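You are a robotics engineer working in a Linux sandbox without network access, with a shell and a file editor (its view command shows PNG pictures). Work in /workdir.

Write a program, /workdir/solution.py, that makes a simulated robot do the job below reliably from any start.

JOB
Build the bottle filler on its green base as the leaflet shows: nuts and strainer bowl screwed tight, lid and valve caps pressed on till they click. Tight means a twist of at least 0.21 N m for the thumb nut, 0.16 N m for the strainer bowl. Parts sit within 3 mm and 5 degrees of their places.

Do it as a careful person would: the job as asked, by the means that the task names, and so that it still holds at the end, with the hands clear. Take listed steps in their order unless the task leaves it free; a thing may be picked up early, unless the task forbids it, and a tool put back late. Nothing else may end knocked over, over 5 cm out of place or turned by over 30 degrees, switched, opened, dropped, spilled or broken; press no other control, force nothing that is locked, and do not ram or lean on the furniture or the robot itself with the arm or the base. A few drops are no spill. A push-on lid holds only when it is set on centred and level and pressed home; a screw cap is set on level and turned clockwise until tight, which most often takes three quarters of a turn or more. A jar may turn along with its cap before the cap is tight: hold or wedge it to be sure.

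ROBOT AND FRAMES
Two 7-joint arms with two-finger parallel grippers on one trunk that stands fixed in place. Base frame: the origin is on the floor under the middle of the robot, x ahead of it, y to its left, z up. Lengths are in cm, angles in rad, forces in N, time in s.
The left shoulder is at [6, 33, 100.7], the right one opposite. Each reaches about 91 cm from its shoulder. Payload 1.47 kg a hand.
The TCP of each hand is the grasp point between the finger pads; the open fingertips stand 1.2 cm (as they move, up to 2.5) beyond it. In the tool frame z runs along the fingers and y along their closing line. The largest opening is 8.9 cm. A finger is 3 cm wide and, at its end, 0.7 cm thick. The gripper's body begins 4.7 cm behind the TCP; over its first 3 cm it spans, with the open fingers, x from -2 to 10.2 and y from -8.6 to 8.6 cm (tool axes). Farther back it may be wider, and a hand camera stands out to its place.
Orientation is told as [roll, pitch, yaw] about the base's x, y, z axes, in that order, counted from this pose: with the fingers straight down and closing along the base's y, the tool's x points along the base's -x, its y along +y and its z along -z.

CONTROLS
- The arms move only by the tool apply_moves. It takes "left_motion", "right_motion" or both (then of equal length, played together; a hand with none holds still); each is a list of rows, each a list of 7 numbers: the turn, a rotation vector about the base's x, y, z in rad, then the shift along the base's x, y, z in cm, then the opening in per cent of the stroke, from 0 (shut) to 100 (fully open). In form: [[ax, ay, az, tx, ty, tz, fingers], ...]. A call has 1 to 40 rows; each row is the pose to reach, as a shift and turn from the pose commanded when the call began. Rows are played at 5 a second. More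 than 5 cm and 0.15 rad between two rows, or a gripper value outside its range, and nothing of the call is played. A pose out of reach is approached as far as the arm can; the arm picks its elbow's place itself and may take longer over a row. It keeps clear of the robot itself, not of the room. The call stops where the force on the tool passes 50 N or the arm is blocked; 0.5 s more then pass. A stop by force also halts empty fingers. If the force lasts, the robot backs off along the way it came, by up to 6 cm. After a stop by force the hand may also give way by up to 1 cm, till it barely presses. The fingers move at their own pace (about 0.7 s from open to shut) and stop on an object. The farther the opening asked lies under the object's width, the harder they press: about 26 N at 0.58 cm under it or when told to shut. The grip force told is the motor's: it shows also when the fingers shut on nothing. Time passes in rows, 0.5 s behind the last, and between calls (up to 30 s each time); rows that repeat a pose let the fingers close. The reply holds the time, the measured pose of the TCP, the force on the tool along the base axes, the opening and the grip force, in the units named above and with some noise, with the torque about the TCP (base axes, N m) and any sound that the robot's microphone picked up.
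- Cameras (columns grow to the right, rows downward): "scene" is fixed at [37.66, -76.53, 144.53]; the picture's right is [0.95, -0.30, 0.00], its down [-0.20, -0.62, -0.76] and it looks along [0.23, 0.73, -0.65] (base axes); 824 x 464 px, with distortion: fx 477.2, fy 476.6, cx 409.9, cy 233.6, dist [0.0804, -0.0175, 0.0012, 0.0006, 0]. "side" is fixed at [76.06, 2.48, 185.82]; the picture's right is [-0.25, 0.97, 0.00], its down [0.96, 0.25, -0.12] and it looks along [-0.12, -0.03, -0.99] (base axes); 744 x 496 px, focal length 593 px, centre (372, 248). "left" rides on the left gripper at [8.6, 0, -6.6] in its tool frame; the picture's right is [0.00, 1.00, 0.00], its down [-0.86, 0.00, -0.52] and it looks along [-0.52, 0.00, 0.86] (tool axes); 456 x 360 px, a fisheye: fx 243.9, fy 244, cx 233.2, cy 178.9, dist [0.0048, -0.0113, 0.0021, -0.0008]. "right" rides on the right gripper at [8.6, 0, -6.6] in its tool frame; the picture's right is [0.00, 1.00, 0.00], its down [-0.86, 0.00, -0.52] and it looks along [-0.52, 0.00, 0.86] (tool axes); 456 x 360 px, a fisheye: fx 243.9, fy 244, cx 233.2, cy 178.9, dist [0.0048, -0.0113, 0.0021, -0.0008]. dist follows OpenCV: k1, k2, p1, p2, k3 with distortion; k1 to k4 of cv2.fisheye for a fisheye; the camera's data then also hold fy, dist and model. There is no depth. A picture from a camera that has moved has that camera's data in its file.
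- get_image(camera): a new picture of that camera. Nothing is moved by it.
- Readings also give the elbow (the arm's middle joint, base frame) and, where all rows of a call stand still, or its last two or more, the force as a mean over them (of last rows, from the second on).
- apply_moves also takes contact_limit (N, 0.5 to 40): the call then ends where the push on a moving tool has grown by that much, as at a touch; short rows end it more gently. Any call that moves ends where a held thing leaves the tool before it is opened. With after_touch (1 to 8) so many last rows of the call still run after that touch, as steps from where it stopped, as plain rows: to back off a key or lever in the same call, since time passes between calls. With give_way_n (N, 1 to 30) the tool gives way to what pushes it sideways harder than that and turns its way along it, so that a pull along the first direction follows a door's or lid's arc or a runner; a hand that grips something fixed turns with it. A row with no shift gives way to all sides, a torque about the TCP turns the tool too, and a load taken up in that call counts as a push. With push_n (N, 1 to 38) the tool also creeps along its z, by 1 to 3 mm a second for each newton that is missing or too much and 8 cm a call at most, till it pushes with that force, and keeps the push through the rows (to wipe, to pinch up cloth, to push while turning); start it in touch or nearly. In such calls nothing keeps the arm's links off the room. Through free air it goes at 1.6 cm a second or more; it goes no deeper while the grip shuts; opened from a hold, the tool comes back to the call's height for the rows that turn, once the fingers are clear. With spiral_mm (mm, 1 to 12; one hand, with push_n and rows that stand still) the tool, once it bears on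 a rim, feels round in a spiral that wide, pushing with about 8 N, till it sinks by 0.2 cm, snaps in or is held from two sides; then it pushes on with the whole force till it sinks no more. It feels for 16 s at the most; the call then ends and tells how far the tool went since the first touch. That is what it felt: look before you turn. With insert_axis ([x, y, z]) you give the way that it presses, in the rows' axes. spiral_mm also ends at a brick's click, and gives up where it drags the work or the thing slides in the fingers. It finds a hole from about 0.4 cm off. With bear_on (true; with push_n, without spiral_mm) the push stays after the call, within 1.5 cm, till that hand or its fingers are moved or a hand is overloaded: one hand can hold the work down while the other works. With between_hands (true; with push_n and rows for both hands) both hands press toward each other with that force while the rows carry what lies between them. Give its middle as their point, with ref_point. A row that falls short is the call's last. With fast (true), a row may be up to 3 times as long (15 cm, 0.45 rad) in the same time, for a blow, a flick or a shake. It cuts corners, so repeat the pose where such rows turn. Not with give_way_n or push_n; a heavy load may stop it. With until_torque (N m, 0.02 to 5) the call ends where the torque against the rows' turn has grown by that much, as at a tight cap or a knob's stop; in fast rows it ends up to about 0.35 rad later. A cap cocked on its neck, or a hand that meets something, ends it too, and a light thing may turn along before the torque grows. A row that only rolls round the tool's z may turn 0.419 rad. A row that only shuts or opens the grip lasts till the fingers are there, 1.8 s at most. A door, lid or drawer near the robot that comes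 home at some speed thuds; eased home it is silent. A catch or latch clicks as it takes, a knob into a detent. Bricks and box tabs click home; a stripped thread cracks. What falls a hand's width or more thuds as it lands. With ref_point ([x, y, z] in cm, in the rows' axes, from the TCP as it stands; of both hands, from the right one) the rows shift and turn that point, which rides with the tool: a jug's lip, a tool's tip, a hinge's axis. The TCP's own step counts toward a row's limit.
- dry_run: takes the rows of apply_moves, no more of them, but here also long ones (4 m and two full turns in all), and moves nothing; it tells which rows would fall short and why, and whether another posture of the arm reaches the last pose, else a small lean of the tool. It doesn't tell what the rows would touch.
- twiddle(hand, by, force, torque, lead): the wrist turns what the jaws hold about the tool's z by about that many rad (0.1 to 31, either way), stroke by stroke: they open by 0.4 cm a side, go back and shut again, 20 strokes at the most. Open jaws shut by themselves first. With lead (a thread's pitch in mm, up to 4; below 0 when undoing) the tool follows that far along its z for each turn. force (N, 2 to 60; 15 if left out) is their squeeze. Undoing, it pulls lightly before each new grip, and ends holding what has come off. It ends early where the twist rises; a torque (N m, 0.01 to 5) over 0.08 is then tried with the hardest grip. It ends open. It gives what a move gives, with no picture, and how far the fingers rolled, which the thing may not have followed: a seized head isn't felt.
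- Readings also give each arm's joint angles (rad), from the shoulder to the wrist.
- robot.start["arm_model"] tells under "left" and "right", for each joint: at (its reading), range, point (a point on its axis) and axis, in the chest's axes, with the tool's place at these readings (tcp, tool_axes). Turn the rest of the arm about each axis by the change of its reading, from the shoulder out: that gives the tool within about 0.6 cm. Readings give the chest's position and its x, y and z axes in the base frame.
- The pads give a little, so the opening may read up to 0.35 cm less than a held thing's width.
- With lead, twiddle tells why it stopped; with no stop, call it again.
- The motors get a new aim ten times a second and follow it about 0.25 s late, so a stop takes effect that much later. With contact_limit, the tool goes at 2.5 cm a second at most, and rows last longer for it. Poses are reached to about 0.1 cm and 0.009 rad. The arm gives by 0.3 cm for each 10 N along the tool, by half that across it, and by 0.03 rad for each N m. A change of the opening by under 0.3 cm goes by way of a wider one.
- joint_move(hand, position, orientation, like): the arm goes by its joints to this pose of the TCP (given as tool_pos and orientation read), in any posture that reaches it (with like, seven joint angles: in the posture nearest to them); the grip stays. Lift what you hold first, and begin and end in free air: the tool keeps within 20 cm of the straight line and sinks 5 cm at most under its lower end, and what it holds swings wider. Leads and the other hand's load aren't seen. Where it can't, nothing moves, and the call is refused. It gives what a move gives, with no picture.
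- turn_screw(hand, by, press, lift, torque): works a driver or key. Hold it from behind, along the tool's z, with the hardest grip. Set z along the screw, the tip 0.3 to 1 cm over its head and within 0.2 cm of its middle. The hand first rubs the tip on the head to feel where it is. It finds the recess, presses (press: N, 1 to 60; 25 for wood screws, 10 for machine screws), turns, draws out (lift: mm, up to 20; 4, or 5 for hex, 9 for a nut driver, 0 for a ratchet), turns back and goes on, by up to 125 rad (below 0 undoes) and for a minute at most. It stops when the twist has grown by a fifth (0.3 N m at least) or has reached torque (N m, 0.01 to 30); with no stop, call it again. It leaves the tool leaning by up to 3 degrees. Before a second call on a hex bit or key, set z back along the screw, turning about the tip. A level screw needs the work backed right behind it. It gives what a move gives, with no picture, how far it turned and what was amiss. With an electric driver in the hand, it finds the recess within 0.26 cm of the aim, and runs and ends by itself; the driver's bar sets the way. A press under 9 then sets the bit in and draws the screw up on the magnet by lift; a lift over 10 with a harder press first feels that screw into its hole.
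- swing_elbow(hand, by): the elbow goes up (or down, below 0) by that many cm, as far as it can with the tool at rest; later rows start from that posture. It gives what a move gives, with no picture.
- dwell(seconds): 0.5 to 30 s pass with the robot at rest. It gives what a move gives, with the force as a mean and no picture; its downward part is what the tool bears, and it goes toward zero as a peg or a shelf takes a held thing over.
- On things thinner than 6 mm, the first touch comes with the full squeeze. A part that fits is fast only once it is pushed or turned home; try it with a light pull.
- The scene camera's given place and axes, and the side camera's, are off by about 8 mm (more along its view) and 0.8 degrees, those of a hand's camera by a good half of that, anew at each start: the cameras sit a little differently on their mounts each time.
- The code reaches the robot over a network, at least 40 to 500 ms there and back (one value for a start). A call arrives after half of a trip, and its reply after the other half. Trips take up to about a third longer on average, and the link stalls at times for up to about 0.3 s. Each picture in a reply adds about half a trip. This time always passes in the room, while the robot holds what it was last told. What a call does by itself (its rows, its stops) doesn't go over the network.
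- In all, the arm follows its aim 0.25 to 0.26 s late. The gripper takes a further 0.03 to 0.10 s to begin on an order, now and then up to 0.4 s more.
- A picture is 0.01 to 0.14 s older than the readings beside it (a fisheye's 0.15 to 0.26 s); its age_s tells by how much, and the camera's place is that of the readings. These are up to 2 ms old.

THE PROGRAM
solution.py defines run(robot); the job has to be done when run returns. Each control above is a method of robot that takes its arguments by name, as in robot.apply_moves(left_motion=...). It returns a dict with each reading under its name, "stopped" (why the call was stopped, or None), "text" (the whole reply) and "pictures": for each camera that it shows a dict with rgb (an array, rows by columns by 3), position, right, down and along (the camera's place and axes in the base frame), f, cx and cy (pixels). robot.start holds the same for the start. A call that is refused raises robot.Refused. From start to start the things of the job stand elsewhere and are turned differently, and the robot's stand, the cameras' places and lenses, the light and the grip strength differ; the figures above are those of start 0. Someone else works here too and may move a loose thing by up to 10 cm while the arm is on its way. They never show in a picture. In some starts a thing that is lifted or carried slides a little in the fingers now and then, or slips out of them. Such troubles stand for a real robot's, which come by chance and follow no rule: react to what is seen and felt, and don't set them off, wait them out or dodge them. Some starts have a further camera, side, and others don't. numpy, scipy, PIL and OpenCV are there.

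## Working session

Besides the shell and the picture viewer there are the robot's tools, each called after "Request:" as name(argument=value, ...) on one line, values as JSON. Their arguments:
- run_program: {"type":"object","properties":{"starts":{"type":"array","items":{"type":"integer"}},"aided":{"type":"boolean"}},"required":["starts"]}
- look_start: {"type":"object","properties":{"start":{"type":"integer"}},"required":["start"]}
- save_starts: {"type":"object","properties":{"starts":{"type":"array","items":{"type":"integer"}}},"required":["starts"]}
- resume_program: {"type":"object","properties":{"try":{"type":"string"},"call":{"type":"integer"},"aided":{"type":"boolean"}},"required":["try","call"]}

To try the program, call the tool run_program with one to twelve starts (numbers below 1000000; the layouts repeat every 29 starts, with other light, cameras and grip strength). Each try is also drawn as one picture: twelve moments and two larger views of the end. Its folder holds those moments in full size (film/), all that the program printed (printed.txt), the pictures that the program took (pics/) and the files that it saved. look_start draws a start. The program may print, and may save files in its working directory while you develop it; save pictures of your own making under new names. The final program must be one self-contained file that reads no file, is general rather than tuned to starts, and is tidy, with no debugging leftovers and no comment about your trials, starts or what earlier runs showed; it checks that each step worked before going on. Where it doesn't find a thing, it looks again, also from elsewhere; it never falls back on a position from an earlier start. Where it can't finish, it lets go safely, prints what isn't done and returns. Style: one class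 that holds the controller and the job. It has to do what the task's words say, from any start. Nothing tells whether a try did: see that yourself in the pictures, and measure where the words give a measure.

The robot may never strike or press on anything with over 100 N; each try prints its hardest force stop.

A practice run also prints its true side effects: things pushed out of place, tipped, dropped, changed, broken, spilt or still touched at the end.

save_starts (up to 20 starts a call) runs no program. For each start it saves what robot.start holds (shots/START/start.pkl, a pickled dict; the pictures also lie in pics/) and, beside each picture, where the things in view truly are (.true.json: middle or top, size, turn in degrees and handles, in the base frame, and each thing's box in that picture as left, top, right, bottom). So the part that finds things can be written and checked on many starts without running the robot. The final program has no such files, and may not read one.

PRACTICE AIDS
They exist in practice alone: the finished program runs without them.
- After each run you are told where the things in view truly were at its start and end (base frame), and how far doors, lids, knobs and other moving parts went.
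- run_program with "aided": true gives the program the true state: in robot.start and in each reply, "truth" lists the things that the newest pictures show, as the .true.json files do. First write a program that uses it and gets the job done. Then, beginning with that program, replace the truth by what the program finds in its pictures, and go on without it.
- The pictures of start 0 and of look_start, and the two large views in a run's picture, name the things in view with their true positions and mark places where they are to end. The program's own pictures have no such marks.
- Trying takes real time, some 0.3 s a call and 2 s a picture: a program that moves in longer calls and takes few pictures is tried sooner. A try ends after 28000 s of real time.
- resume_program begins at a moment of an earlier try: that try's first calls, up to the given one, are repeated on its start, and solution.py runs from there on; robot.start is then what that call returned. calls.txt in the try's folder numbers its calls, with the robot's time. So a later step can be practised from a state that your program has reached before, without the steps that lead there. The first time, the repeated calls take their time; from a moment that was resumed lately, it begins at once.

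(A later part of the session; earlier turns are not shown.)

```bash
cd /workdir; cat src/c_move.py
```

```text
    # ---------------------------------------------------------------- reach and clearance

    def spare_reach(self, hand, pose):
        """How much farther from the shoulder the arm could hold this pose."""
        wrist = pose[:3, 3] - 24.7 * pose[:3, 2] - self.shoulder[hand]
        along = wrist @ pose[:3, 2]
        return 64.9 - np.hypot(along, np.sqrt(wrist @ wrist - along ** 2) - 7.6)

    def within_reach(self, hand, pose, spare):
        inward = (self.shoulder[hand] - pose[:3, 3]) * (1, 1, 0)
        inward /= np.linalg.norm(inward)
        for _ in range(4):
            lack = spare - self.spare_reach(hand, pose)
            if lack <= 0:
                break
            pose = shifted(pose, inward * lack)
        return pose

    def gaps(self, pose, solids, points, skip=None):
        """The distances from a body at this pose to the bench and to each thing near it."""
        points, back = place(pose, points), inverse(pose)
        low, high = points.min(0) - 4, points.max(0) + 4
        gaps = [points[:, 2].min() - self.bench]
        for thing in self.things:
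            middle, half = place(thing.pose, thing.kind.middle), np.abs(thing.pose[:3, :3]) @ thing.kind.half
            if thing is skip or (middle + half < low).any() or (middle - half > high).any():
                continue
            local = place(inverse(thing.pose), points)
            local = local[(np.abs(local - thing.kind.middle) < thing.kind.half + 4).all(1)]
            if len(local):
                gaps.append(min(distance(thing.kind.solids, local).min(),
                                distance(solids, place(back @ thing.pose, thing.kind.skin)).min()))
        return np.array(gaps)

    def clearance(self, hand, pose):
        """How near the hand, and what it holds, would come to anything at this pose."""
        if self.held is None:
            return self.gaps(pose, *hand_shape(self.opening[hand])).min()
        thing = self.held.thing
        return min(self.gaps(pose, *hand_shape(thing.kind.width), thing).min(),
                   self.gaps(pose @ self.held.grip, thing.kind.solids, thing.kind.skin, thing).min())

    # ---------------------------------------------------------------- moving

    def call(self, control, **arguments):
        """Calls the robot and keeps track of what the hand holds."""
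        self.reading = getattr(self.robot, control)(**arguments)
        if self.held:
            hand, thing = self.held.hand, self.held.thing
            thing.pose = self.measured(hand) @ self.held.grip
            if "left the tool" in self.reading["text"] or self.reading[hand + "_grip_width"] < self.held.width - 0.5:
                self.lose_held()
        return self.reading

    def lose_held(self):
        thing, self.held = self.held.thing, None
        print("The", thing.kind.name, "slipped out of the fingers.")
        self.note("slipped", thing)
        thing.pose = frame((*thing.pose[:2, 3], self.bench - thing.kind.height), (0, 0, yaw_of(thing.pose)))
        thing.missed, thing.trace = True, None

    def lose_aim(self, hand):
        self.aim[hand], self.samples[hand] = self.measured(hand), 1

    def play(self, hand, poses, **options):
        """Plays the poses as rows. Says whether they were played to their end."""
        for first in range(0, len(poses), 22):
            part = poses[first:first + 22]
            rows = [[*step_to(self.aim[hand], pose).tolist(), 100 * self.opening[hand] / STROKE] for pose in part]
            reply = self.call("apply_moves", **{hand + "_motion": rows}, **options)
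            if reply["stopped"] or "out of reach" in reply["text"]:
                self.lose_aim(hand)
                return False
            self.aim[hand] = part[-1]
        return True

    def settle(self, hand, pose):
        """Comes to rest at a pose nearby, and learns from the reading what pose is really commanded."""
        if not self.play(hand, between(self.aim[hand], pose, 1.0) + [pose]):
            return False
        self.samples[hand] = min(self.samples[hand] + 1, 5)
        self.aim[hand] = stepped(pose, step_to(pose, self.measured(hand)) / self.samples[hand])
        return True

    def grip(self, hand, opening):
        self.opening[hand] = round(float(np.clip(opening, 0, STROKE)), 2)
        self.play(hand, [self.aim[hand]] * 2)

    def lower(self, hand, pose, force, pace=0.4):
        """Goes straight to the pose until it meets something. Says whether the way was free."""
        return self.play(hand, between(self.aim[hand], pose, pace) + [pose], contact_limit=force)

    def rise(self, hand, by):
        """Goes straight up, as far as the arm reaches."""
        while by > 0.3 and self.spare_reach(hand, shifted(self.aim[hand], UP * by)) < 0.3:
            by -= 0.2
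        goal = shifted(self.aim[hand], UP * by)
        return self.play(hand, between(self.aim[hand], goal, 1.2) + [goal])

    def ways(self, hand, start, goal, spare):
        """Ways to the goal, as lists of corners, the cheapest first. Height costs more than a detour."""
        ways = [[]]
        for level in np.arange(min(start[2, 3], goal[2, 3]), self.bench + 44, 3.0):
            over = [shifted(pose, UP * max(0.0, level - pose[2, 3])) for pose in (start, goal)]
            ways += [over[:1], over[1:], over]
            for aside in ((-6, 0, 0), (-11, 0, 0), (-20, 0, 0), (6, 0, 0), (0, 7, 0), (0, -7, 0)):
                near = [shifted(pose, aside) for pose in over]
                ways += [[over[0], near[0], over[1]], [over[0], near[1], over[1]], [over[0], *near, over[1]],
                         [near[0], over[1]], near]
        ways = [[start] + [self.within_reach(hand, pose, spare) for pose in way] + [goal] for way in ways]

        def cost(way):
            corners = np.array([pose[:3, 3] for pose in way])
            over_edge = self.held is not None and corners[:, 0].min() < min(start[0, 3], goal[0, 3], FRONT + 5)
            return (np.linalg.norm(np.diff(corners, axis=0), axis=1).sum() + corners[:, 2].max() + 0.5 * len(way)
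                    + 100 * over_edge + 1000 * (corners[1:, 0].min() < 38))

        return sorted(ways, key=cost)

    def route(self, hand, goal):
        """The poses along a short way to the goal that is clear and within reach, or None."""
        start, known = self.aim[hand], {}
        spare = min(2.0, self.spare_reach(hand, start), self.spare_reach(hand, goal))
        ends = [(pose[:3, 3], self.clearance(hand, pose)) for pose in (start, goal)]

        def is_clear(pose, margin):
            needed = min([margin] + [gap - 0.25 + 0.25 * np.linalg.norm(pose[:3, 3] - at) for at, gap in ends])
            return self.clearance(hand, pose) > needed

        def leg_is_clear(a, b, margin):
            key = a.tobytes(), b.tobytes(), margin
            if key not in known:
                poses = between(a, b, 1.5, 0.07)
                known[key] = all(is_clear(self.within_reach(hand, poses[index], spare), margin)
                                 for index in self.random.permutation(len(poses)))
            return known[key]

        ways = self.ways(hand, start, goal, spare)
        for margin in (2.0, 1.0):
            for way in ways:
                legs = [(a, b) for a, b in zip(way, way[1:]) if not np.allclose(a, b)]
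                if all(leg_is_clear(a, b, margin) for a, b in legs):
                    path = [start]
                    for a, b in legs:
                        for pose in between(a, b, 3.0 if self.held else 4.4):
                            path += between(path[-1], self.within_reach(hand, pose, spare), 4.8, 0.148)
                        path.append(path[-1])
                    return path[1:]
        return None

    def travel(self, hand, goal):
        path = self.route(hand, goal)
        return path is not None and self.play(hand, path) and self.settle(hand, goal)

    def rest_pose(self, hand):
        return tool_frame(self.shoulder[hand] * (1, 1.2, 0) + (40, 0, self.bench + 27), 180)

    def park(self, hand):
        goal = self.rest_pose(hand)
        for _ in range(3):
            if np.linalg.norm(goal[:3, 3] - self.aim[hand][:3, 3]) < 3 or self.travel(hand, goal):
                return
            self.rise(hand, 3.0)
        raise RuntimeError(f"the {hand} hand can't get clear")

    def take_over(self, hand):
        """Clears the bench for one hand."""
        self.park(HANDS[1 - HANDS.index(hand)])

    # ---------------------------------------------------------------- looking about

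    def look_at(self, hand, target, yaw=180, away=34.0):
        """A picture of a point from the clear and reachable place that is nearest to the given yaw, or None."""
        options = [(turn, tilt) for turn in range(90, 271, 30) for tilt in (25, 35, 15, 45)]
        for turn, tilt in sorted(options, key=lambda option: abs(option[0] - yaw) + 2 * abs(option[1] - 26)):
            pose = tool_frame((0, 0, 0), turn, tilt)
            eye = pose @ self.mount[hand]
            pose = shifted(pose, target - place(eye, (0, -0.08 * away, away)))
            if self.spare_reach(hand, pose) > 2 and self.clearance(hand, pose) > 2.5 and self.travel(hand, pose):
                return self.look(hand)
        return None

    def sweep(self, yaw):
        """Pictures that cover the bench."""
        views = []
        for hand, side, targets in (("left", 1, ((62, 34), (77, 28), (78, 4), (60, 2))),
                                    ("right", -1, ((62, -40), (66, -22), (78, -6)))):
            self.take_over(hand)
            self.opening[hand] = STROKE
            views += [self.look_at(hand, np.array([x, y, self.bench]), 180 + side * (yaw - 180)) for x, y in targets]
        return [view for view in views if view]

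    def search(self, views, wanted, fallen=False):
        """Finds things in the views, and sweeps the bench from other sides for those that don't show."""
        for yaw in (None, 120, 240, 180):
            if yaw:
                views[:] = self.sweep(yaw)
            lacking = [sort.name for sort, count in wanted if not self.find(views, sort, count, fallen)]
            if not lacking:
                return
        raise RuntimeError("can't find the " + ", ".join(lacking))

    def fill_rack(self):
        rack = self.all_of(RACK)[0]
        self.things += [new_thing(sort, rack.pose @ frame(at), sunk) for sort, at, sunk in RACK_SLOTS]

    def survey(self):
        """Calibrates the cameras and finds everything on the bench."""
        for hand in HANDS:
            self.call("joint_move", hand=hand, position=self.rest_pose(hand)[:3, 3].tolist(),
                      orientation=[0, 0, np.pi], like=[0, 0, 0, 1.7, 0, 1.7, 0])
            self.lose_aim(hand)
        views = self.sweep(180)
        self.search(views, [(BASE, 1), (RACK, 1)])
        self.base = self.all_of(BASE)[0]
        self.fill_rack()
        close = []
        for hand, side in (("right", -1), ("left", 1)):
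            self.take_over(hand)
            for x, y, z, yaw, tilt in ((0, 11, 16, -90, 30), (0, 7, 13, -10, 25), (-4.5, 7, 14, 60, 0),
                                       (-6.5, 5, 16, 120, -20)):
                if self.travel(hand, tool_frame(place(self.base.pose, (x, side * y, z)), 180 + side * yaw, tilt)):
                    close.append(self.look(hand))
        self.calibrate(views + close)
        for hand in HANDS:
            self.aim[hand] = shifted(self.aim[hand], self.arm_error[hand])
        self.things = [self.base]
        self.search(views, [(LEAFLET, 1), (RACK, 1)])
        self.fill_rack()
        self.search(views, LOOSE)

    def take_stock(self, view):
        """Marks the loose things whose colour this view doesn't show where they were."""
        for thing in self.things:
            if not thing.built and not thing.missed:
                share = self.colour_share(view, thing, thing.pose)
                if share is not None and share < 0.2:
                    self.note("missed", thing, share)
                    thing.missed = True

    def is_there(self, views, thing):
        """Measures a thing near where it was, and says whether the views bear it out."""
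        result = self.fit_standing(views, thing)
        shares = [self.colour_share(view, thing, result.pose) for view in views]
        self.note("is there", thing, result, shares)
        if result.agree < 0.45 or max((share for share in shares if share is not None), default=1.0) < 0.4:
            return False
        thing.pose = result.pose
        return True

    def find_missed(self):
        """Looks for the things that aren't where they were: round about, then over the whole bench."""
        while any(thing.missed for thing in self.things):
            thing = next(thing for thing in self.things if thing.missed)
            target = np.array([max(thing.pose[0, 3], FRONT + 6), thing.pose[1, 3], self.bench])
            hand = "left" if target[1] > 0 else "right"
            self.take_over(hand)
            self.opening[hand] = STROKE
            views = [view for view in (self.look_at(hand, target, yaw, 30.0) for yaw in (120, 180, 240)) if view]
            for view in views:
                self.take_stock(view)
            for other in self.things:
                if other.missed and other.pose[2, 3] > self.bench - 0.5 and self.is_there(views, other):
                    other.missed = False
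            if thing.missed:
                known = sum(not other.missed for other in self.all_of(thing.kind))
                self.search(views, [(thing.kind, known + 1)], fallen=True)
            self.note("found", thing)
```

```bash
cd /workdir; cat src/d_job.py
```

```text
    # ---------------------------------------------------------------- choosing grasps

    def stance_cost(self, hand, thing, pose, grasp, depth):
        """How awkward it is for the open hand to stand round the thing at this pose and to rise from there."""
        tool, before = pose @ grasp, thing.pose
        yaw, rise = tool_angles(tool)[0], max(depth + 0.8, self.headroom(thing, pose, tool))
        spare = min(self.spare_reach(hand, shifted(tool, UP * up)) for up in (0, depth + 0.8))
        if abs(yaw - 180) > 130 or spare < 0.5:
            return np.inf
        spare = min(spare, self.spare_reach(hand, shifted(tool, UP * rise)))
        cost = 0.5 * max(0.0, 3 - spare) ** 2 + abs(yaw - 180) / 300
        thing.pose = pose
        for share in (0, 0.35, 0.7, 1):
            gaps = self.gaps(shifted(tool, UP * rise * share), *hand_shape(thing.kind.width + SPREAD))
            cost += (np.maximum(0, 1.8 - gaps) ** 2).sum() / (1 + 3 * share) if gaps.min() > 0.1 else np.inf
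            if np.isinf(cost):
                break
        thing.pose = before
        return cost

    @staticmethod
    def headroom(thing, pose, tool):
        """How far the open hand has to rise until its fingertips are clear of the thing's top."""
        tips = place(tool, hand_shape(thing.kind.width + SPREAD)[1])[:, 2].min()
        return place(pose, thing.kind.skin)[:, 2].max() - tips + 1.0

    def plan(self, thing, seat):
        """The cheapest grasp that can both take a standing thing and put it in the seat, or None."""
        sort, best = thing.kind, None
        yaws = np.arange(0, 360, 10) if sort.turns is None else np.unique((90 + np.array(sort.turns + (180,))) % 360)
        turn = (yaws[None] - yaws[:, None]) % 360
        for tilt in seat.tilts:
            grasps = [grasp_frame(sort.width, sort.hold_above, yaw, tilt) for yaw in yaws]
            for hand in seat.hands:
                if best and best.cost < (tilt / 16) ** 2 + 4:
                    return best
                take = np.array([self.stance_cost(hand, thing, thing.pose, grasp, thing.sunk) for grasp in grasps])
                if np.isinf(take.min()):
                    continue
                put = np.array([self.stance_cost(hand, thing, seat.pose, grasp, seat.depth) for grasp in grasps])
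                cost = take[:, None] + put + np.minimum(turn, 360 - turn) / 300 + (tilt / 16) ** 2
                if sort.turns is not None:
                    cost[~np.isin(turn, sort.turns)] = np.inf
                i, k = np.unravel_index(cost.argmin(), cost.shape)
                if cost[i, k] < (best.cost if best else np.inf):
                    best = Record(thing=thing, hand=hand, grasp=grasps[i], seat=seat, cost=cost[i, k],
                                  turn=frame(turn=(0, 0, turn[i, k])))
        return best

    def free_spots(self, thing, hand):
        """Places on the bench with room for the thing and for that hand straight above, the best first."""
        spots = []
        for x in np.arange(FRONT + 6, FRONT + 16, 3.0):
            for y in np.arange(-52, 48, 2.5):
                pose = frame((x, y, self.bench))
                room = min(self.gaps(pose, thing.kind.solids, thing.kind.skin, thing)[1:], default=5.0)
                spare = self.spare_reach(hand, tool_frame((x, y, self.bench + 8), 180))
                if room > 3.5 and (x < 62 or abs(y) > 24):
                    away = np.linalg.norm(pose[:2, 3] - thing.pose[:2, 3])
                    spots.append((away + 30 * max(0.0, 5 - room) + 100 * (spare < 4), pose))
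        return [pose for _, pose in sorted(spots, key=lambda spot: spot[0])]

    # ---------------------------------------------------------------- taking and putting

    def pick(self, plan):
        """Looks at the thing from above, grips it and lifts it. Says whether the hand holds it."""
        hand, thing, sort = plan.hand, plan.thing, plan.thing.kind
        expected = thing.pose
        above = UP * max(3.0, self.headroom(thing, expected, expected @ plan.grasp))
        self.take_over(hand)
        self.opening[hand] = round(sort.width + SPREAD, 2)
        if not self.travel(hand, self.within_reach(hand, shifted(expected @ plan.grasp, above), 0.5)):
            return False
        view = self.look(hand)
        self.take_stock(view)
        thing.missed = thing.missed or not self.is_there([view], thing)
        self.note("pick", hand, thing, self.aim[hand])
        if any(other.missed for other in self.things) or np.abs(step_to(expected, thing.pose)[3:]).max() > 1.0:
            return False
        pose = thing.pose @ plan.grasp
        if not (self.settle(hand, self.within_reach(hand, shifted(pose, above), 0.3)) and self.lower(hand, pose, 8, 0.5)):
            self.rise(hand, above[2])
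            return False
        self.settle(hand, pose)
        self.grip(hand, sort.width - 0.9)
        width = self.reading[hand + "_grip_width"]
        if abs(width - sort.width + 0.1) > 0.35:
            self.note("bad width", width)
            self.grip(hand, sort.width + SPREAD)
            self.rise(hand, above[2])
            return False
        view = self.look(hand)
        _, turn, _, x, _, z = step_to(np.eye(4), inverse(self.tool(view)) @ pose)
        grip = nudge([x, 0, z, 0, turn, 0]) @ inverse(plan.grasp)
        thing.pose = self.tool(view) @ grip
        self.held = Record(thing=thing, hand=hand, grip=grip, width=width)
        seen = self.fit_held(view)
        self.note("gripped", width, thing, self.fit_standing([view], thing), seen)
        thing.trace = self.traced(view, thing, seen.pose)
        self.rise(hand, thing.sunk + 1.5)
        thing.sunk = 0.0
        return self.held is not None

    def fit_held(self, view):
        """Fits the held thing: it can only slide and turn between the pads."""
        thing = self.held.thing
        axes = self.tool(view) @ frame((0, 0, fingertip(thing.kind.width) - 0.7))
        return self.fit([view], thing, np.array([0.2, 0.02, 0.25, 0, 0.04, 0]), axes, self.tool(view) @ self.held.grip)

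    def check_grip(self):
        """Measures how the thing sits in the fingers now, and returns the picture."""
        held = self.held
        view = self.look(held.hand)
        result = self.fit_held(view)
        grip = inverse(self.tool(view)) @ result.pose
        slide = step_to(held.grip, grip)
        self.note("held", held.thing, self.reading[held.hand + "_grip_width"], slide * (57, 57, 57, 1, 1, 1), result)
        if result.agree > 0.4 and (np.linalg.norm(slide[3:]) > 0.2 or np.linalg.norm(slide[:3]) > 0.04):
            held.grip = grip
            held.thing.pose = result.pose
        return view

    def height_over(self, goal):
        return place(self.held.thing.pose, (0, 0, 0))[2] - goal[2, 3]

    def put(self, plan):
        """Carries the held thing to its seat and sets it in, feeling for the way if it meets a rim."""
        hand, seat = plan.hand, plan.seat
        goal = seat.pose @ plan.turn
        above = shifted(goal, UP * (seat.depth + 0.8))
        if not self.travel(hand, above @ inverse(self.held.grip)):
            return False
        for _ in range(3):
            view = self.check_grip()
            for support in seat.supports:
                self.note("support", support, self.fit([view], support, np.array([0.1, 0.1, 0, 0, 0, 0])))
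            if not self.settle(hand, above @ inverse(self.held.grip)):
                return False
            self.lower(hand, shifted(goal, UP * -0.6) @ inverse(self.held.grip), 5, 0.2)
            if self.held is None:
                return False
            self.note("down", self.held.thing, step_to(goal, self.held.thing.pose) * (57, 57, 57, 1, 1, 1), self.reading[hand + "_wrist_force"])
            if self.height_over(goal) > seat.slack:
                self.check_grip()
                self.play(hand, [self.aim[hand]] * 2, push_n=8, spiral_mm=5, insert_axis=[0, 0, -1])
                self.lose_aim(hand)
                if self.held is None:
                    return False
                self.note("felt", self.held.thing, step_to(goal, self.held.thing.pose) * (57, 57, 57, 1, 1, 1), self.reading[hand + "_wrist_force"])
            self.check_grip()
            if self.height_over(goal) <= seat.slack:
                return True
            if not self.rise(hand, seat.depth + 0.8 - self.height_over(goal)):
                return False
        return False

    def let_go(self, plan):
        """Opens the hand, lifts it clear and checks by a picture that the thing stands in its seat."""
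        hand, thing, seat = plan.hand, plan.thing, plan.seat
        self.held, thing.trace = None, None
        thing.pose = shifted(seat.pose, (thing.pose[:3, 3] - seat.pose[:3, 3]) * (1, 1, 0))
        self.grip(hand, thing.kind.width + SPREAD)
        self.rise(hand, max(3.0, self.headroom(thing, thing.pose, self.aim[hand])))
        self.settle(hand, self.aim[hand])
        view = self.look(hand)
        turning = 0.01 * (thing.kind.turns is not None)
        result = self.fit([view], thing, np.array([0.12, 0.12, 0, 0, 0, turning]))
        self.note("placed", thing, seat.pose, result, self.fit([view], thing, np.array([0.2, 0.2, 0.2, 0.02, 0.02, turning])))
        thing.pose = frame((thing.pose[:3, 3] + result.pose[:3, 3] + seat.pose[:3, 3]) / 3, (0, 0, yaw_of(seat.pose)))
        thing.sunk = seat.depth
        return True

    def carry_out(self, plan, finish=None):
        """Moves a thing as planned. Says whether it then stands in its seat."""
        self.note("plan", plan.hand, plan.thing, plan.grasp, yaw_of(plan.turn), plan.cost)
        if not self.pick(plan):
            return False
        if not self.put(plan):
            if self.held:
                raise RuntimeError("can't set the " + plan.thing.kind.name + " in its place")
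            return False
        self.checkpoint(plan=plan)
        if finish:
            finish(plan)
        return self.let_go(plan)

    def set_aside(self, thing, hand):
        """Puts a thing at the front of the bench, if possible where that hand can take it from straight above."""
        for _ in range(4):
            self.find_missed()
            plans = (self.plan(thing, new_seat(spot)) for spot in self.spread_out(self.free_spots(thing, hand)))
            plan = next(filter(None, plans), None)
            if plan and self.carry_out(plan):
                return
        raise RuntimeError("can't bring the " + thing.kind.name + " within reach")

    @staticmethod
    def spread_out(spots):
        chosen = []
        for spot in spots:
            if all(np.linalg.norm(spot[:2, 3] - other[:2, 3]) > 7 for other in chosen):
                chosen.append(spot)
        return chosen

    def install(self, sort, seat, finish=None):
        """Takes a loose thing of this sort and builds it in."""
        for _ in range(6):
            self.find_missed()
            loose = self.all_of(sort, built=False)
            plan = min(filter(None, (self.plan(thing, seat) for thing in loose)), key=lambda plan: plan.cost, default=None)
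            if plan is None:
                nearest = min(loose, key=lambda thing: np.linalg.norm(thing.pose[:3, 3] - seat.pose[:3, 3]))
                self.set_aside(nearest, seat.hands[0])
            elif self.carry_out(plan, finish):
                plan.thing.built = True
                return
        raise RuntimeError("can't fit the " + sort.name)

    # ---------------------------------------------------------------- fastening

    def screw_tight(self, torque, plan):
        hand, held = plan.hand, self.held
        self.held = None
        for _ in range(3):
            reply = self.call("twiddle", hand=hand, by=12, force=20, torque=torque, lead=2.0)
            self.note("twiddle", self.measured(hand), reply[hand + "_torque"], reply[hand + "_wrist_force"], reply[hand + "_grip_width"])
            self.look(hand)
            if "twist" in reply["text"]:
                break
        self.lose_aim(hand)

    def press_home(self, plan):
        hand = plan.hand
        self.lower(hand, shifted(self.aim[hand], -1.8 * UP), 30, 0.1)
        self.note("pressed", self.held.thing, step_to(plan.seat.pose, self.held.thing.pose)[3:], self.reading[hand + "_wrist_force"])
        self.check_grip()

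    # ---------------------------------------------------------------- the job

    def built_at(self, sort, y):
        """The built thing of this sort that is nearest to this place along the base."""
        at = place(self.base.pose, (0, y, 0))
        return min(self.all_of(sort, built=True), key=lambda thing: np.linalg.norm(thing.pose[:2, 3] - at[:2]))

    def add(self, sort, holder, y, offset, z, depth, finish=None, **options):
        """Builds a part in at this place along the base: at an offset and a height on its holder."""
        support = self.built_at(holder, y)
        self.install(sort, new_seat(support.pose @ frame((0, offset, z)), depth, [support], **options), finish)

    def fetch_nuts(self):
        """Brings the nuts to the front while the way over the base is still open."""
        for nut, hand in zip(sorted(self.all_of(NUT), key=lambda nut: -nut.pose[1, 3]), HANDS):
            self.set_aside(nut, hand)

    def add_manifold(self):
        columns = [self.built_at(COLUMN, y) for y in SOCKETS.values()]
        left, right = (place(column.pose, (0, 0, 13)) for column in columns)
        yaw = np.degrees(np.arctan2(right[0] - left[0], left[1] - right[1]))
        self.install(MANIFOLD, new_seat(frame((left + right) / 2, (0, 0, yaw)), 4.0, columns))

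    def steps(self):
        """The job in the leaflet's order: what is to be done, and how."""
        middle = STATIONS[1]
        yield "survey", self.survey
        yield "drip pan", partial(self.add, PAN, BASE, middle, middle, PLATE, 0.55, slack=0.3)
        yield "bottle nest", partial(self.add, NEST, PAN, middle, 0, 0.4, 1.4)
        for y in STATIONS:
            yield "bottle", partial(self.add, BOTTLE, NEST, y, y - middle, 0.4, 2.4)
        yield "fetching the nuts", self.fetch_nuts
        for y in SOCKETS.values():
            yield "column", partial(self.add, COLUMN, BASE, y, y, PLATE, 3.2)
        yield "manifold", self.add_manifold
        for hand, y in SOCKETS.items():
            yield "thumb nut", partial(self.add, NUT, COLUMN, y, 0, 15.55, 1.45, partial(self.screw_tight, 0.3),
                                       hands=[hand], tilts=[0], slack=1.6)
        yield "strainer bowl", partial(self.add, BOWL, MANIFOLD, INLET, INLET, 2.55, 1.25,
                                       partial(self.screw_tight, 0.24), hands=["left"], tilts=[0], slack=1.4)
        yield "strainer", partial(self.add, STRAINER, BOWL, INLET, 0, 3.0, 2.9, slack=1.0)
        yield "lid", partial(self.add, LID, BOWL, INLET, 0, 4.9, 1.2, self.press_home, slack=1.5)
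        for y in STATIONS[::-1]:
            yield "spout", partial(self.add, SPOUT, MANIFOLD, y, y, 2.55 - 6.0, 6.0)
        for y in STATIONS[::-1]:
            yield "valve cap", partial(self.add, CAP, SPOUT, y, 0, 7.4, 1.2, self.press_home, slack=1.4)

    def build(self):
        for _, step in list(self.steps())[self.done:]:
            step()
            self.done += 1
            self.checkpoint()
        for hand in HANDS:
            self.park(hand)

    def work(self):
        self.build()


def run(robot):
    BottleFiller(robot).work()
```

```bash
cd /workdir; cat src/z_dev.py build.py dev.py sh.py; cat ev.py; cat mock.py; cat u1.py; ls runs
```

```text
# ---- development only
import pickle, base64, time as _time
np.set_printoptions(suppress=True, precision=2, linewidth=220)
QUIET = {"candidate", "view"}
def _show(x):
    if isinstance(x, Record):
        if hasattr(x, "kind"): return "%s %s%s" % (x.kind.name, _show(x.pose), _true(x))
        return "[%s agree %.2f n %d%s]" % (_show(x.pose), x.agree, x.count, " col %.2f shown %.2f" % (x.colour, x.shown) if hasattr(x, "colour") else "")
    if isinstance(x, np.ndarray) and x.shape == (4, 4):
        if x[2, 2] < -0.3: return "%s ytr %s" % (x[:3, 3], np.round(tool_angles(x), 1))
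        return "%s rpy %s" % (x[:3, 3], np.round(Rotation.from_matrix(x[:3, :3]).as_euler("xyz", degrees=True), 1))
    if isinstance(x, float): return "%.2f" % x
    return str(x)
TRUTH = {"now": [], "all": {}}
NAMES = {'sample bottle': 'bottle', 'filler column': 'column', 'filling spout': 'spout'}
def _true(x):
    c = place(x.pose, (0, 0, x.kind.height / 2))
    ts = [t for t in TRUTH["now"] if NAMES.get(t["name"], t["name"]) == x.kind.name]
    if not ts: return ""
    t = min(ts, key=lambda t: np.linalg.norm(c - t["centre"]))
    d = t["centre"] - c
    return " {T%s y%.0f t%s}" % (d, t["yaw"] + 90, t.get("tilt")) if np.linalg.norm(d) < 12 else ""
def print(*a):
    import builtins
    with open("log.txt", "a") as f: builtins.print(*a, file=f)
    if str(a[0]).startswith(("The", "Trace", "cpu", "Not", "Done")): builtins.print(*a)
if "geo" in globals(): del print
def _note(self, *a):
    if a[0] not in QUIET: print("#%d" % getattr(self.robot, "n", 0), "%.0fs" % (self.reading or {}).get("time_s", 0), *[_show(x) for x in a])
BottleFiller.note = _note
KINDS = {k.name: k for k in (BASE, LEAFLET, RACK, PAN, NEST, BOTTLE, COLUMN, MANIFOLD, NUT, BOWL, STRAINER, LID, SPOUT, CAP)}
class Spy:
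    def __init__(s, r, n=0): s.r = r; s.n = n; s.start = r.start; s.Refused = r.Refused
    def __getattr__(s, name):
        f = getattr(s.r, name)
        def g(**k):
            s.n += 1
            out = f(**k)
            if name == "get_image" and out.get("truth") is not None:
                t = out["truth"]; TRUTH["now"] = t["things"] if isinstance(t, dict) else t
                with open("truth.pkl", "ab") as ff: pickle.dump((s.n, TRUTH["now"]), ff)
            if name != "get_image":
                extra = [l for l in out["text"].split("\n") if not l.startswith(("left", "right", "chest", "time_s"))]
                if extra: print("#%d   > %s" % (s.n, " | ".join(extra)))
            return out
        return g
class _P(pickle.Pickler):
    def persistent_id(s, o):
        if isinstance(o, Record) and hasattr(o, "hold_above"): return o.name
class _U(pickle.Unpickler):
    def persistent_load(s, n): return KINDS[n]
def _checkpoint(self, **extra):
    d = {k: v for k, v in self.__dict__.items() if k not in ("robot", "reading", "views")}
    d["dev"] = extra
    if hasattr(self.robot, "n"):
        with open("state_%04d.pkl" % self.robot.n, "wb") as f: _P(f).dump(d)
BottleFiller.checkpoint = _checkpoint
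def _upto(self, n):
    for _, step in list(self.steps())[self.done:n]:
        step(); self.done += 1; self.checkpoint()
BottleFiller.upto = _upto
def restore(robot, blob):
    import io
    j = BottleFiller.__new__(BottleFiller)
    j.__dict__.update(_U(io.BytesIO(blob)).load()); j.robot = robot; j.reading = robot.start
    return j
RESUME = None
FRESH = "j.work()"
def run(robot):
    if RESUME:
        j = restore(Spy(robot, RESUME[0]), base64.b64decode(RESUME[1]))
        code = RESUME[2]
    else:
        j = BottleFiller(Spy(robot)); code = FRESH
    try:
        exec(code, {**globals(), "j": j})
    except Exception:
        import traceback; print("Trace " + traceback.format_exc()[-600:]); j.checkpoint()
    print("cpu", _time.process_time(), "sim", j.reading["time_s"], "calls", j.robot.n)
"""build.py [run call [code-or-file]]  -> solution.py with the development aids"""
import sys,glob,base64,os
s=''.join(open(f).read() for f in sorted(glob.glob('/workdir/src/[a-z]_*.py')))
if len(sys.argv)==2: s=s.replace('FRESH = "j.work()"','FRESH = %r'%sys.argv[1])
if len(sys.argv)>2:
    f='/workdir/runs/%s/state_%04d.pkl'%(sys.argv[1],int(sys.argv[2]))
    code=sys.argv[3] if len(sys.argv)>3 else 'j.build()'
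    if os.path.exists(code): code=open(code).read()
    s=s.replace('RESUME = None','RESUME = %r'%((int(sys.argv[2]),base64.b64encode(open(f,'rb').read()).decode(),code),))
open('/workdir/solution.py','w').write(s)
compile(s,'solution.py','exec')
import glob,time,sys,json,pickle
import geo
exec(''.join(open(f).read() for f in sorted(glob.glob('/workdir/src/[a-z]_*.py'))))
np.set_printoptions(suppress=True,precision=2,linewidth=200)
def mk(s=0):
    return BottleFiller(Record(start=geo.start(s),Refused=RuntimeError))
def V(j,run,n,opening=8.9):
    f=glob.glob(f'/workdir/runs/{run:03d}_*/pics/{n:03d}_*.png')[0]
    return j.make_view('left' if 'left' in f else 'right',geo.load(f),opening)
def overlay(j,v,things,s=2,crop=None,gain=1.4,label=''):
    im=cv2.resize(np.clip(v.lens['rgb'][:,:,::-1]*float(gain),0,255).astype(np.uint8),None,fx=s,fy=s,interpolation=cv2.INTER_CUBIC)
    for t in things:
        e=j.visible_edges(v,t,t.pose)
        for u in j.project(v,place(t.pose,e[:,:3])): cv2.circle(im,tuple(np.round(((u+.5)*s-.5)*16).astype(int).tolist()),13,(0,255,0) if t.kind.colour in('red','orange') else (255,0,255),-1,cv2.LINE_AA,4)
    if crop:
        u=((j.project(v,place(things[0].pose,things[0].kind.solids[0,:3]))+.5)*s)
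        im=cv2.getRectSubPix(im,(crop,crop),(float(u[0]),float(u[1])))
    cv2.putText(im,label,(3,12),0,.45,(0,255,255),1)
    return im
def sheet(ims,out='v/a.png',cols=2):
    ims=list(ims)
    while len(ims)%cols: ims.append(ims[0]*0)
    cv2.imwrite(out,np.vstack([np.hstack(ims[i:i+cols]) for i in range(0,len(ims),cols)]))
import io
def rundir(run,s=None): return sorted(glob.glob(f'/workdir/runs/{run:03d}_'+('*' if s is None else f'start{s}')))[0]
def state(d,call=None):
    fs=sorted(glob.glob(d+'/state_*.pkl'))
    f=[f for f in fs if call is None or int(f[-8:-4])<=call]
    f=f[-1] if f else fs[0]
    j=restore(Record(start=None,Refused=RuntimeError),open(f,'rb').read())
    for t in j.things:
        t.kind=KINDS[t.kind.name]
    if not hasattr(j,'arm_error'): j.arm_error={h:np.zeros(3) for h in HANDS}
    import os
    c='/tmp/cal_%s.pkl'%d.rstrip('/').split('/')[-1]
    if os.path.exists(c): j.mount_error,j.arm_error,j.base.pose,j.bench=pickle.load(open(c,'rb'))
    return j
def picfile(d,call):
    calls=[int(l.split()[0]) for l in open(d+'/calls.txt') if 'get_image' in l]
    fs=[f for f in sorted(glob.glob(d+'/pics/*.png')) if '/000_' not in f]
    return fs[calls.index(call)-(len(calls)-len(fs))]
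def P(j,d,call,opening=8.9):
    f=picfile(d,call)
    return j.make_view('left' if 'left' in f else 'right',geo.load(f),opening)
import sys,re
# compact view of a log: sh.py dir [regex] [from] [to]
d=sys.argv[1]; pat=sys.argv[2] if len(sys.argv)>2 else '.'; a=int(sys.argv[3]) if len(sys.argv)>3 else 0; b=int(sys.argv[4]) if len(sys.argv)>4 else 10**9
import glob
for f in sorted(glob.glob('/workdir/runs/'+d+'/log.txt')):
  print('==',f.split('/')[-2])
  n=0
  for l in open(f):
    m=re.match(r'#(\d+)',l); n=int(m.group(1)) if m else n
    if not(a<=n<=b) or not re.search(pat,l): continue
    l=l.rstrip().replace('the force on the tool changed by as much as was asked; the commanded pose now lies on the row\'s line, as far along as the tool got','TOUCH').replace('np.float64','')
    l=re.sub(r' rpy \[ *-?0\. +-?0\. +(\S+) *\]',r' y\1',l); l=re.sub(r' +',' ',l).replace('[ ','[').replace(' ]',']').replace(' rpy ',' ').replace(' agree ',' a')
    l=re.sub(r'(\.\d\d)\d+',r'\1',l)
    print(l[:300])
"""samples (picture, thing, true pose) from aided runs"""
from dev import *
import re,os
from multiprocessing import Pool
def truths(d):
    out={}
    with open(d+'/truth.pkl','rb') as f:
        while True:
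            try: n,t=pickle.load(f); out[n]=t
            except EOFError: return out
def tpose(t,k):
    return frame((t['centre'][0],t['centre'][1],t['foot_top_z'][0]),(0,0,t['yaw']+90))
def events(d):
    ev=[]; kind=None
    for l in open(d+'/log.txt'):
        m=re.match(r'#(\d+) \d+s (plan|pick|gripped|held|placed|down|felt) ',l)
        if not m: continue
        if m.group(2)=='plan': kind=[k for k in KINDS if l.split(' ',4)[4].startswith(k+' [')][0]; first=True; continue
        what=m.group(2)
        if what=='held': what='hover' if first else 'held'; first=False
        ev.append((int(m.group(1)),what,kind))
    return ev
def scene(d,call,T,j=None):
    """controller with all things at their true poses"""
    j=j or state(d,max(call,51))
    keep=[t for t in j.things if t.kind in (BASE,LEAFLET,RACK)]
    j.things=keep; j.held=None
    for t in T[call]:
        k=KINDS.get(NAMES.get(t['name'],t['name']))
        if k: x=new_thing(k,tpose(t,k)); x.tilt=t['tilt']; j.things.append(x)
    return j
def target(j,v,k):
    at=place(j.tool(v),(0,0,3))
    c=j.all_of(k)
    return min(c,key=lambda t:np.linalg.norm(t.pose[:2,3]-at[:2])) if c else None
def uv(j,v,dv):
    a=np.radians(tool_angles(j.tool(v))[0]); u=-np.array([np.cos(a),np.sin(a)]); return np.array([dv[:2]@u,dv[:2]@(-u[1],u[0])])
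SUP={'drip pan':'base','bottle nest':'drip pan','bottle':'bottle nest','column':'base','manifold':'column','spout':'manifold','valve cap':'spout'}
def one(d):
    T=truths(d); out=[]; j=None
    for call,what,kn in events(d):
        if what not in('pick','gripped','placed','hover') or call not in T: continue
        k=KINDS[kn]; j=scene(d,call,T,j); v=P(j,d,call,k.width+(SPREAD if what in('pick','placed') else 0))
        t=target(j,v,k)
        if t is None or t.tilt>1: continue
        todo=[(what,t,t.pose)]
        if what=='hover' and kn in SUP:
            s=target(j,v,KINDS[SUP[kn]]); todo.append(('support of '+kn,s,frame((69.5,1,74)) if s.kind is BASE else s.pose))
        for w,t,tp in todo:
            if what=='hover' and w=='hover': continue
            r=j.fit([v],t,np.array([.15,.15,0,0,0,.015*(t.kind.turns is not None)]))
            at=place(inverse(tp),place(j.tool(v),(0,0,0)))*(0,1,0) if w.startswith('sup') else np.zeros(3)
            out.append((t.kind.name,w,d.split('/')[-1],call,*uv(j,v,place(r.pose,at)-place(tp,at)),r.agree))
    return out
if __name__=='__main__':
    ds=[d for a in sys.argv[1:] for d in sorted(glob.glob('/workdir/runs/'+a)) if os.path.exists(d+'/state_0051.pkl')]
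    with Pool(2) as p: R=sum(p.map(one,ds),[])
    pickle.dump(R,open('/tmp/ev.pkl','wb'))
    for key in sorted({r[:2] for r in R}):
        a=np.array([r[4:] for r in R if r[:2]==key])
        print('%-12s %-24s n %2d mean %s sd %s max %s agree min %.2f'%(*key,len(a),a[:,:2].mean(0),a[:,:2].std(0),np.abs(a[:,:2]).max(0),a[:,2].min()))
"""kinematic dry run of the planner on the worlds of the survey runs"""
from t4 import *
import os
def world(s):
    f='/tmp/world%d.pkl'%s
    if os.path.exists(f): j=restore(Record(start=None,Refused=RuntimeError),open(f,'rb').read()); return j
    d=glob.glob(f'runs/00[89]_start{s}')[0]; j=mk(s); vs=views(j,pics(d))
    j.find(vs[:7],BASE,1); j.base=j.things[0]; j.calibrate(vs[7:15]); ov=vs[:7]
    j.search(ov,[(LEAFLET,1),(RACK,1)]); j.fill_rack(); j.search(ov,LOOSE)
    _P(open(f,'wb')).dump({k:v for k,v in j.__dict__.items() if k not in('robot','reading')})
    return world(s)
import dev
_P=dev._P
class Fake:
    Refused=RuntimeError
    def __init__(s,j): s.j=j; s.pose={h:j.rest_pose(h) for h in HANDS}; s.t=0; s.open={h:8.9 for h in HANDS}; s.minspare=9
    def reply(s):
        r={'stopped':None,'text':'twist click','time_s':s.t}
        for h in HANDS:
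            y,t,ro=np.radians(tool_angles(s.pose[h])); r[h+'_orientation']=[ro,t,y]; r[h+'_tool_pos']=s.pose[h][:3,3]
            r[h+'_grip_width']=s.open[h]; r[h+'_wrist_force']=r[h+'_torque']=[0,0,0]
        return r
    def apply_moves(s,left_motion=None,right_motion=None,**o):
        h='left' if left_motion else 'right'; rows=np.array(left_motion or right_motion)
        d=np.diff(np.vstack([np.zeros(7),rows]),axis=0)
        assert np.linalg.norm(d[:,3:6],axis=1).max()<=5
        ps=[s.pose[h]]+[stepped(s.pose[h],r[:6]) for r in rows]
        assert max(np.linalg.norm(step_to(a,b)[:3]) for a,b in zip(ps,ps[1:]))<=.15
        sp=min(s.j.spare_reach(h,p) for p in ps)
        if sp<0.2: print('  SPARE',sp)
        s.pose[h]=ps[-1]; s.t+=.2*len(rows)+.8
        o=rows[-1,6]*.089
        s.open[h]=o+.9 if s.j.held or abs(o-s.open[h]+2.4)<.05 or (abs(o+.9-s.open[h])<.05) else o
        return s.reply()
    def twiddle(s,**k): return s.reply()
class Mock(BottleFiller):
    def look(s,h): return Record(tool=s.measured(h))
    def take_stock(s,v): pass
    def is_there(s,v,t): return True
    def fit(s,v,t,doubt,axes=None,start=None): return Record(pose=t.pose,agree=1,count=1)
    def traced(s,*a): return None
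    def press_home(s,p): pass
    def note(s,*a):
        if a[0]=='plan': print('%4.0f'%s.robot.t,a[1],a[2].kind.name,a[2].pose[:2,3],'take',tool_angles(a[2].pose@a[3])[:2],'turn %.0f cost %.1f'%a[4:6],end=' ')
        if a[0]=='placed': print('->',a[2][:3,3],'cpu %.1f'%(time.process_time()-s.t0),s.info); s.t0=time.process_time(); s.info=''
    def route(s,h,g):
        p=super().route(h,g)
        if p is None: print('NO ROUTE',h,s.aim[h][:3,3],g[:3,3],bool(s.held))
        elif s.held:
            P=np.array([(q@s.held.grip)[:3,3] for q in p]); s.info='len %.0f maxz %.0f minx %.0f'%(np.linalg.norm(np.diff(P,axis=0),axis=1).sum(),P[:,2].max()-74,P[:,0].min())
        return p
def go(s):
    import contextlib
    b=io.StringIO()
    with contextlib.redirect_stdout(b):
        j=world(s); j.__class__=Mock; j.robot=Fake(j); j.reading=j.robot.reply(); j.aim=dict(j.robot.pose); j.done=1; j.t0=time.process_time(); j.info=''
        print('START',s)
        try: j.build()
        except Exception:
            import traceback; print(traceback.format_exc())
    return b.getvalue()
if __name__=='__main__':
    with Pool(2) as p:
        for m in p.imap(go,[int(a) for a in sys.argv[1:]]): print(m)
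"""re-calibration of runs"""
from ev import *
def calls(d): return [int(l.split()[0]) for l in open(d+'/calls.txt') if 'get_image' in l]
def one(d):
    c='/tmp/cal_%s.pkl'%d.split('/')[-1]
    if os.path.exists(c): os.remove(c)
    j=state(d,51); vs=[P(j,d,c) for c in calls(d) if c<=51]
    j.mount_error={h:np.eye(4) for h in HANDS}; j.arm_error={h:np.zeros(3) for h in HANDS}
    j.things=[t for t in j.things if t.kind in (BASE,RACK,COLUMN,SPOUT)]
    t=time.time(); j.calibrate(vs); print(d[-7:],time.time()-t)
    pickle.dump((j.mount_error,j.arm_error,j.base.pose,j.bench),open(c,'wb'))
if __name__=='__main__':
    with Pool(2) as p: p.map(one,[d for a in sys.argv[1:] for d in sorted(glob.glob('/workdir/runs/'+a)) if os.path.exists(d+'/state_0051.pkl')])
002_start1
004_start4
005_start4
006_start4
007_start4
008_start1
009_start0
009_start12
009_start19
009_start20
009_start22
009_start3
009_start6
009_start9
010_start1
011_start0
012_start0
013_start0
013_start2
013_start3
013_start4
013_start5
013_start6
013_start7
013_start8
```

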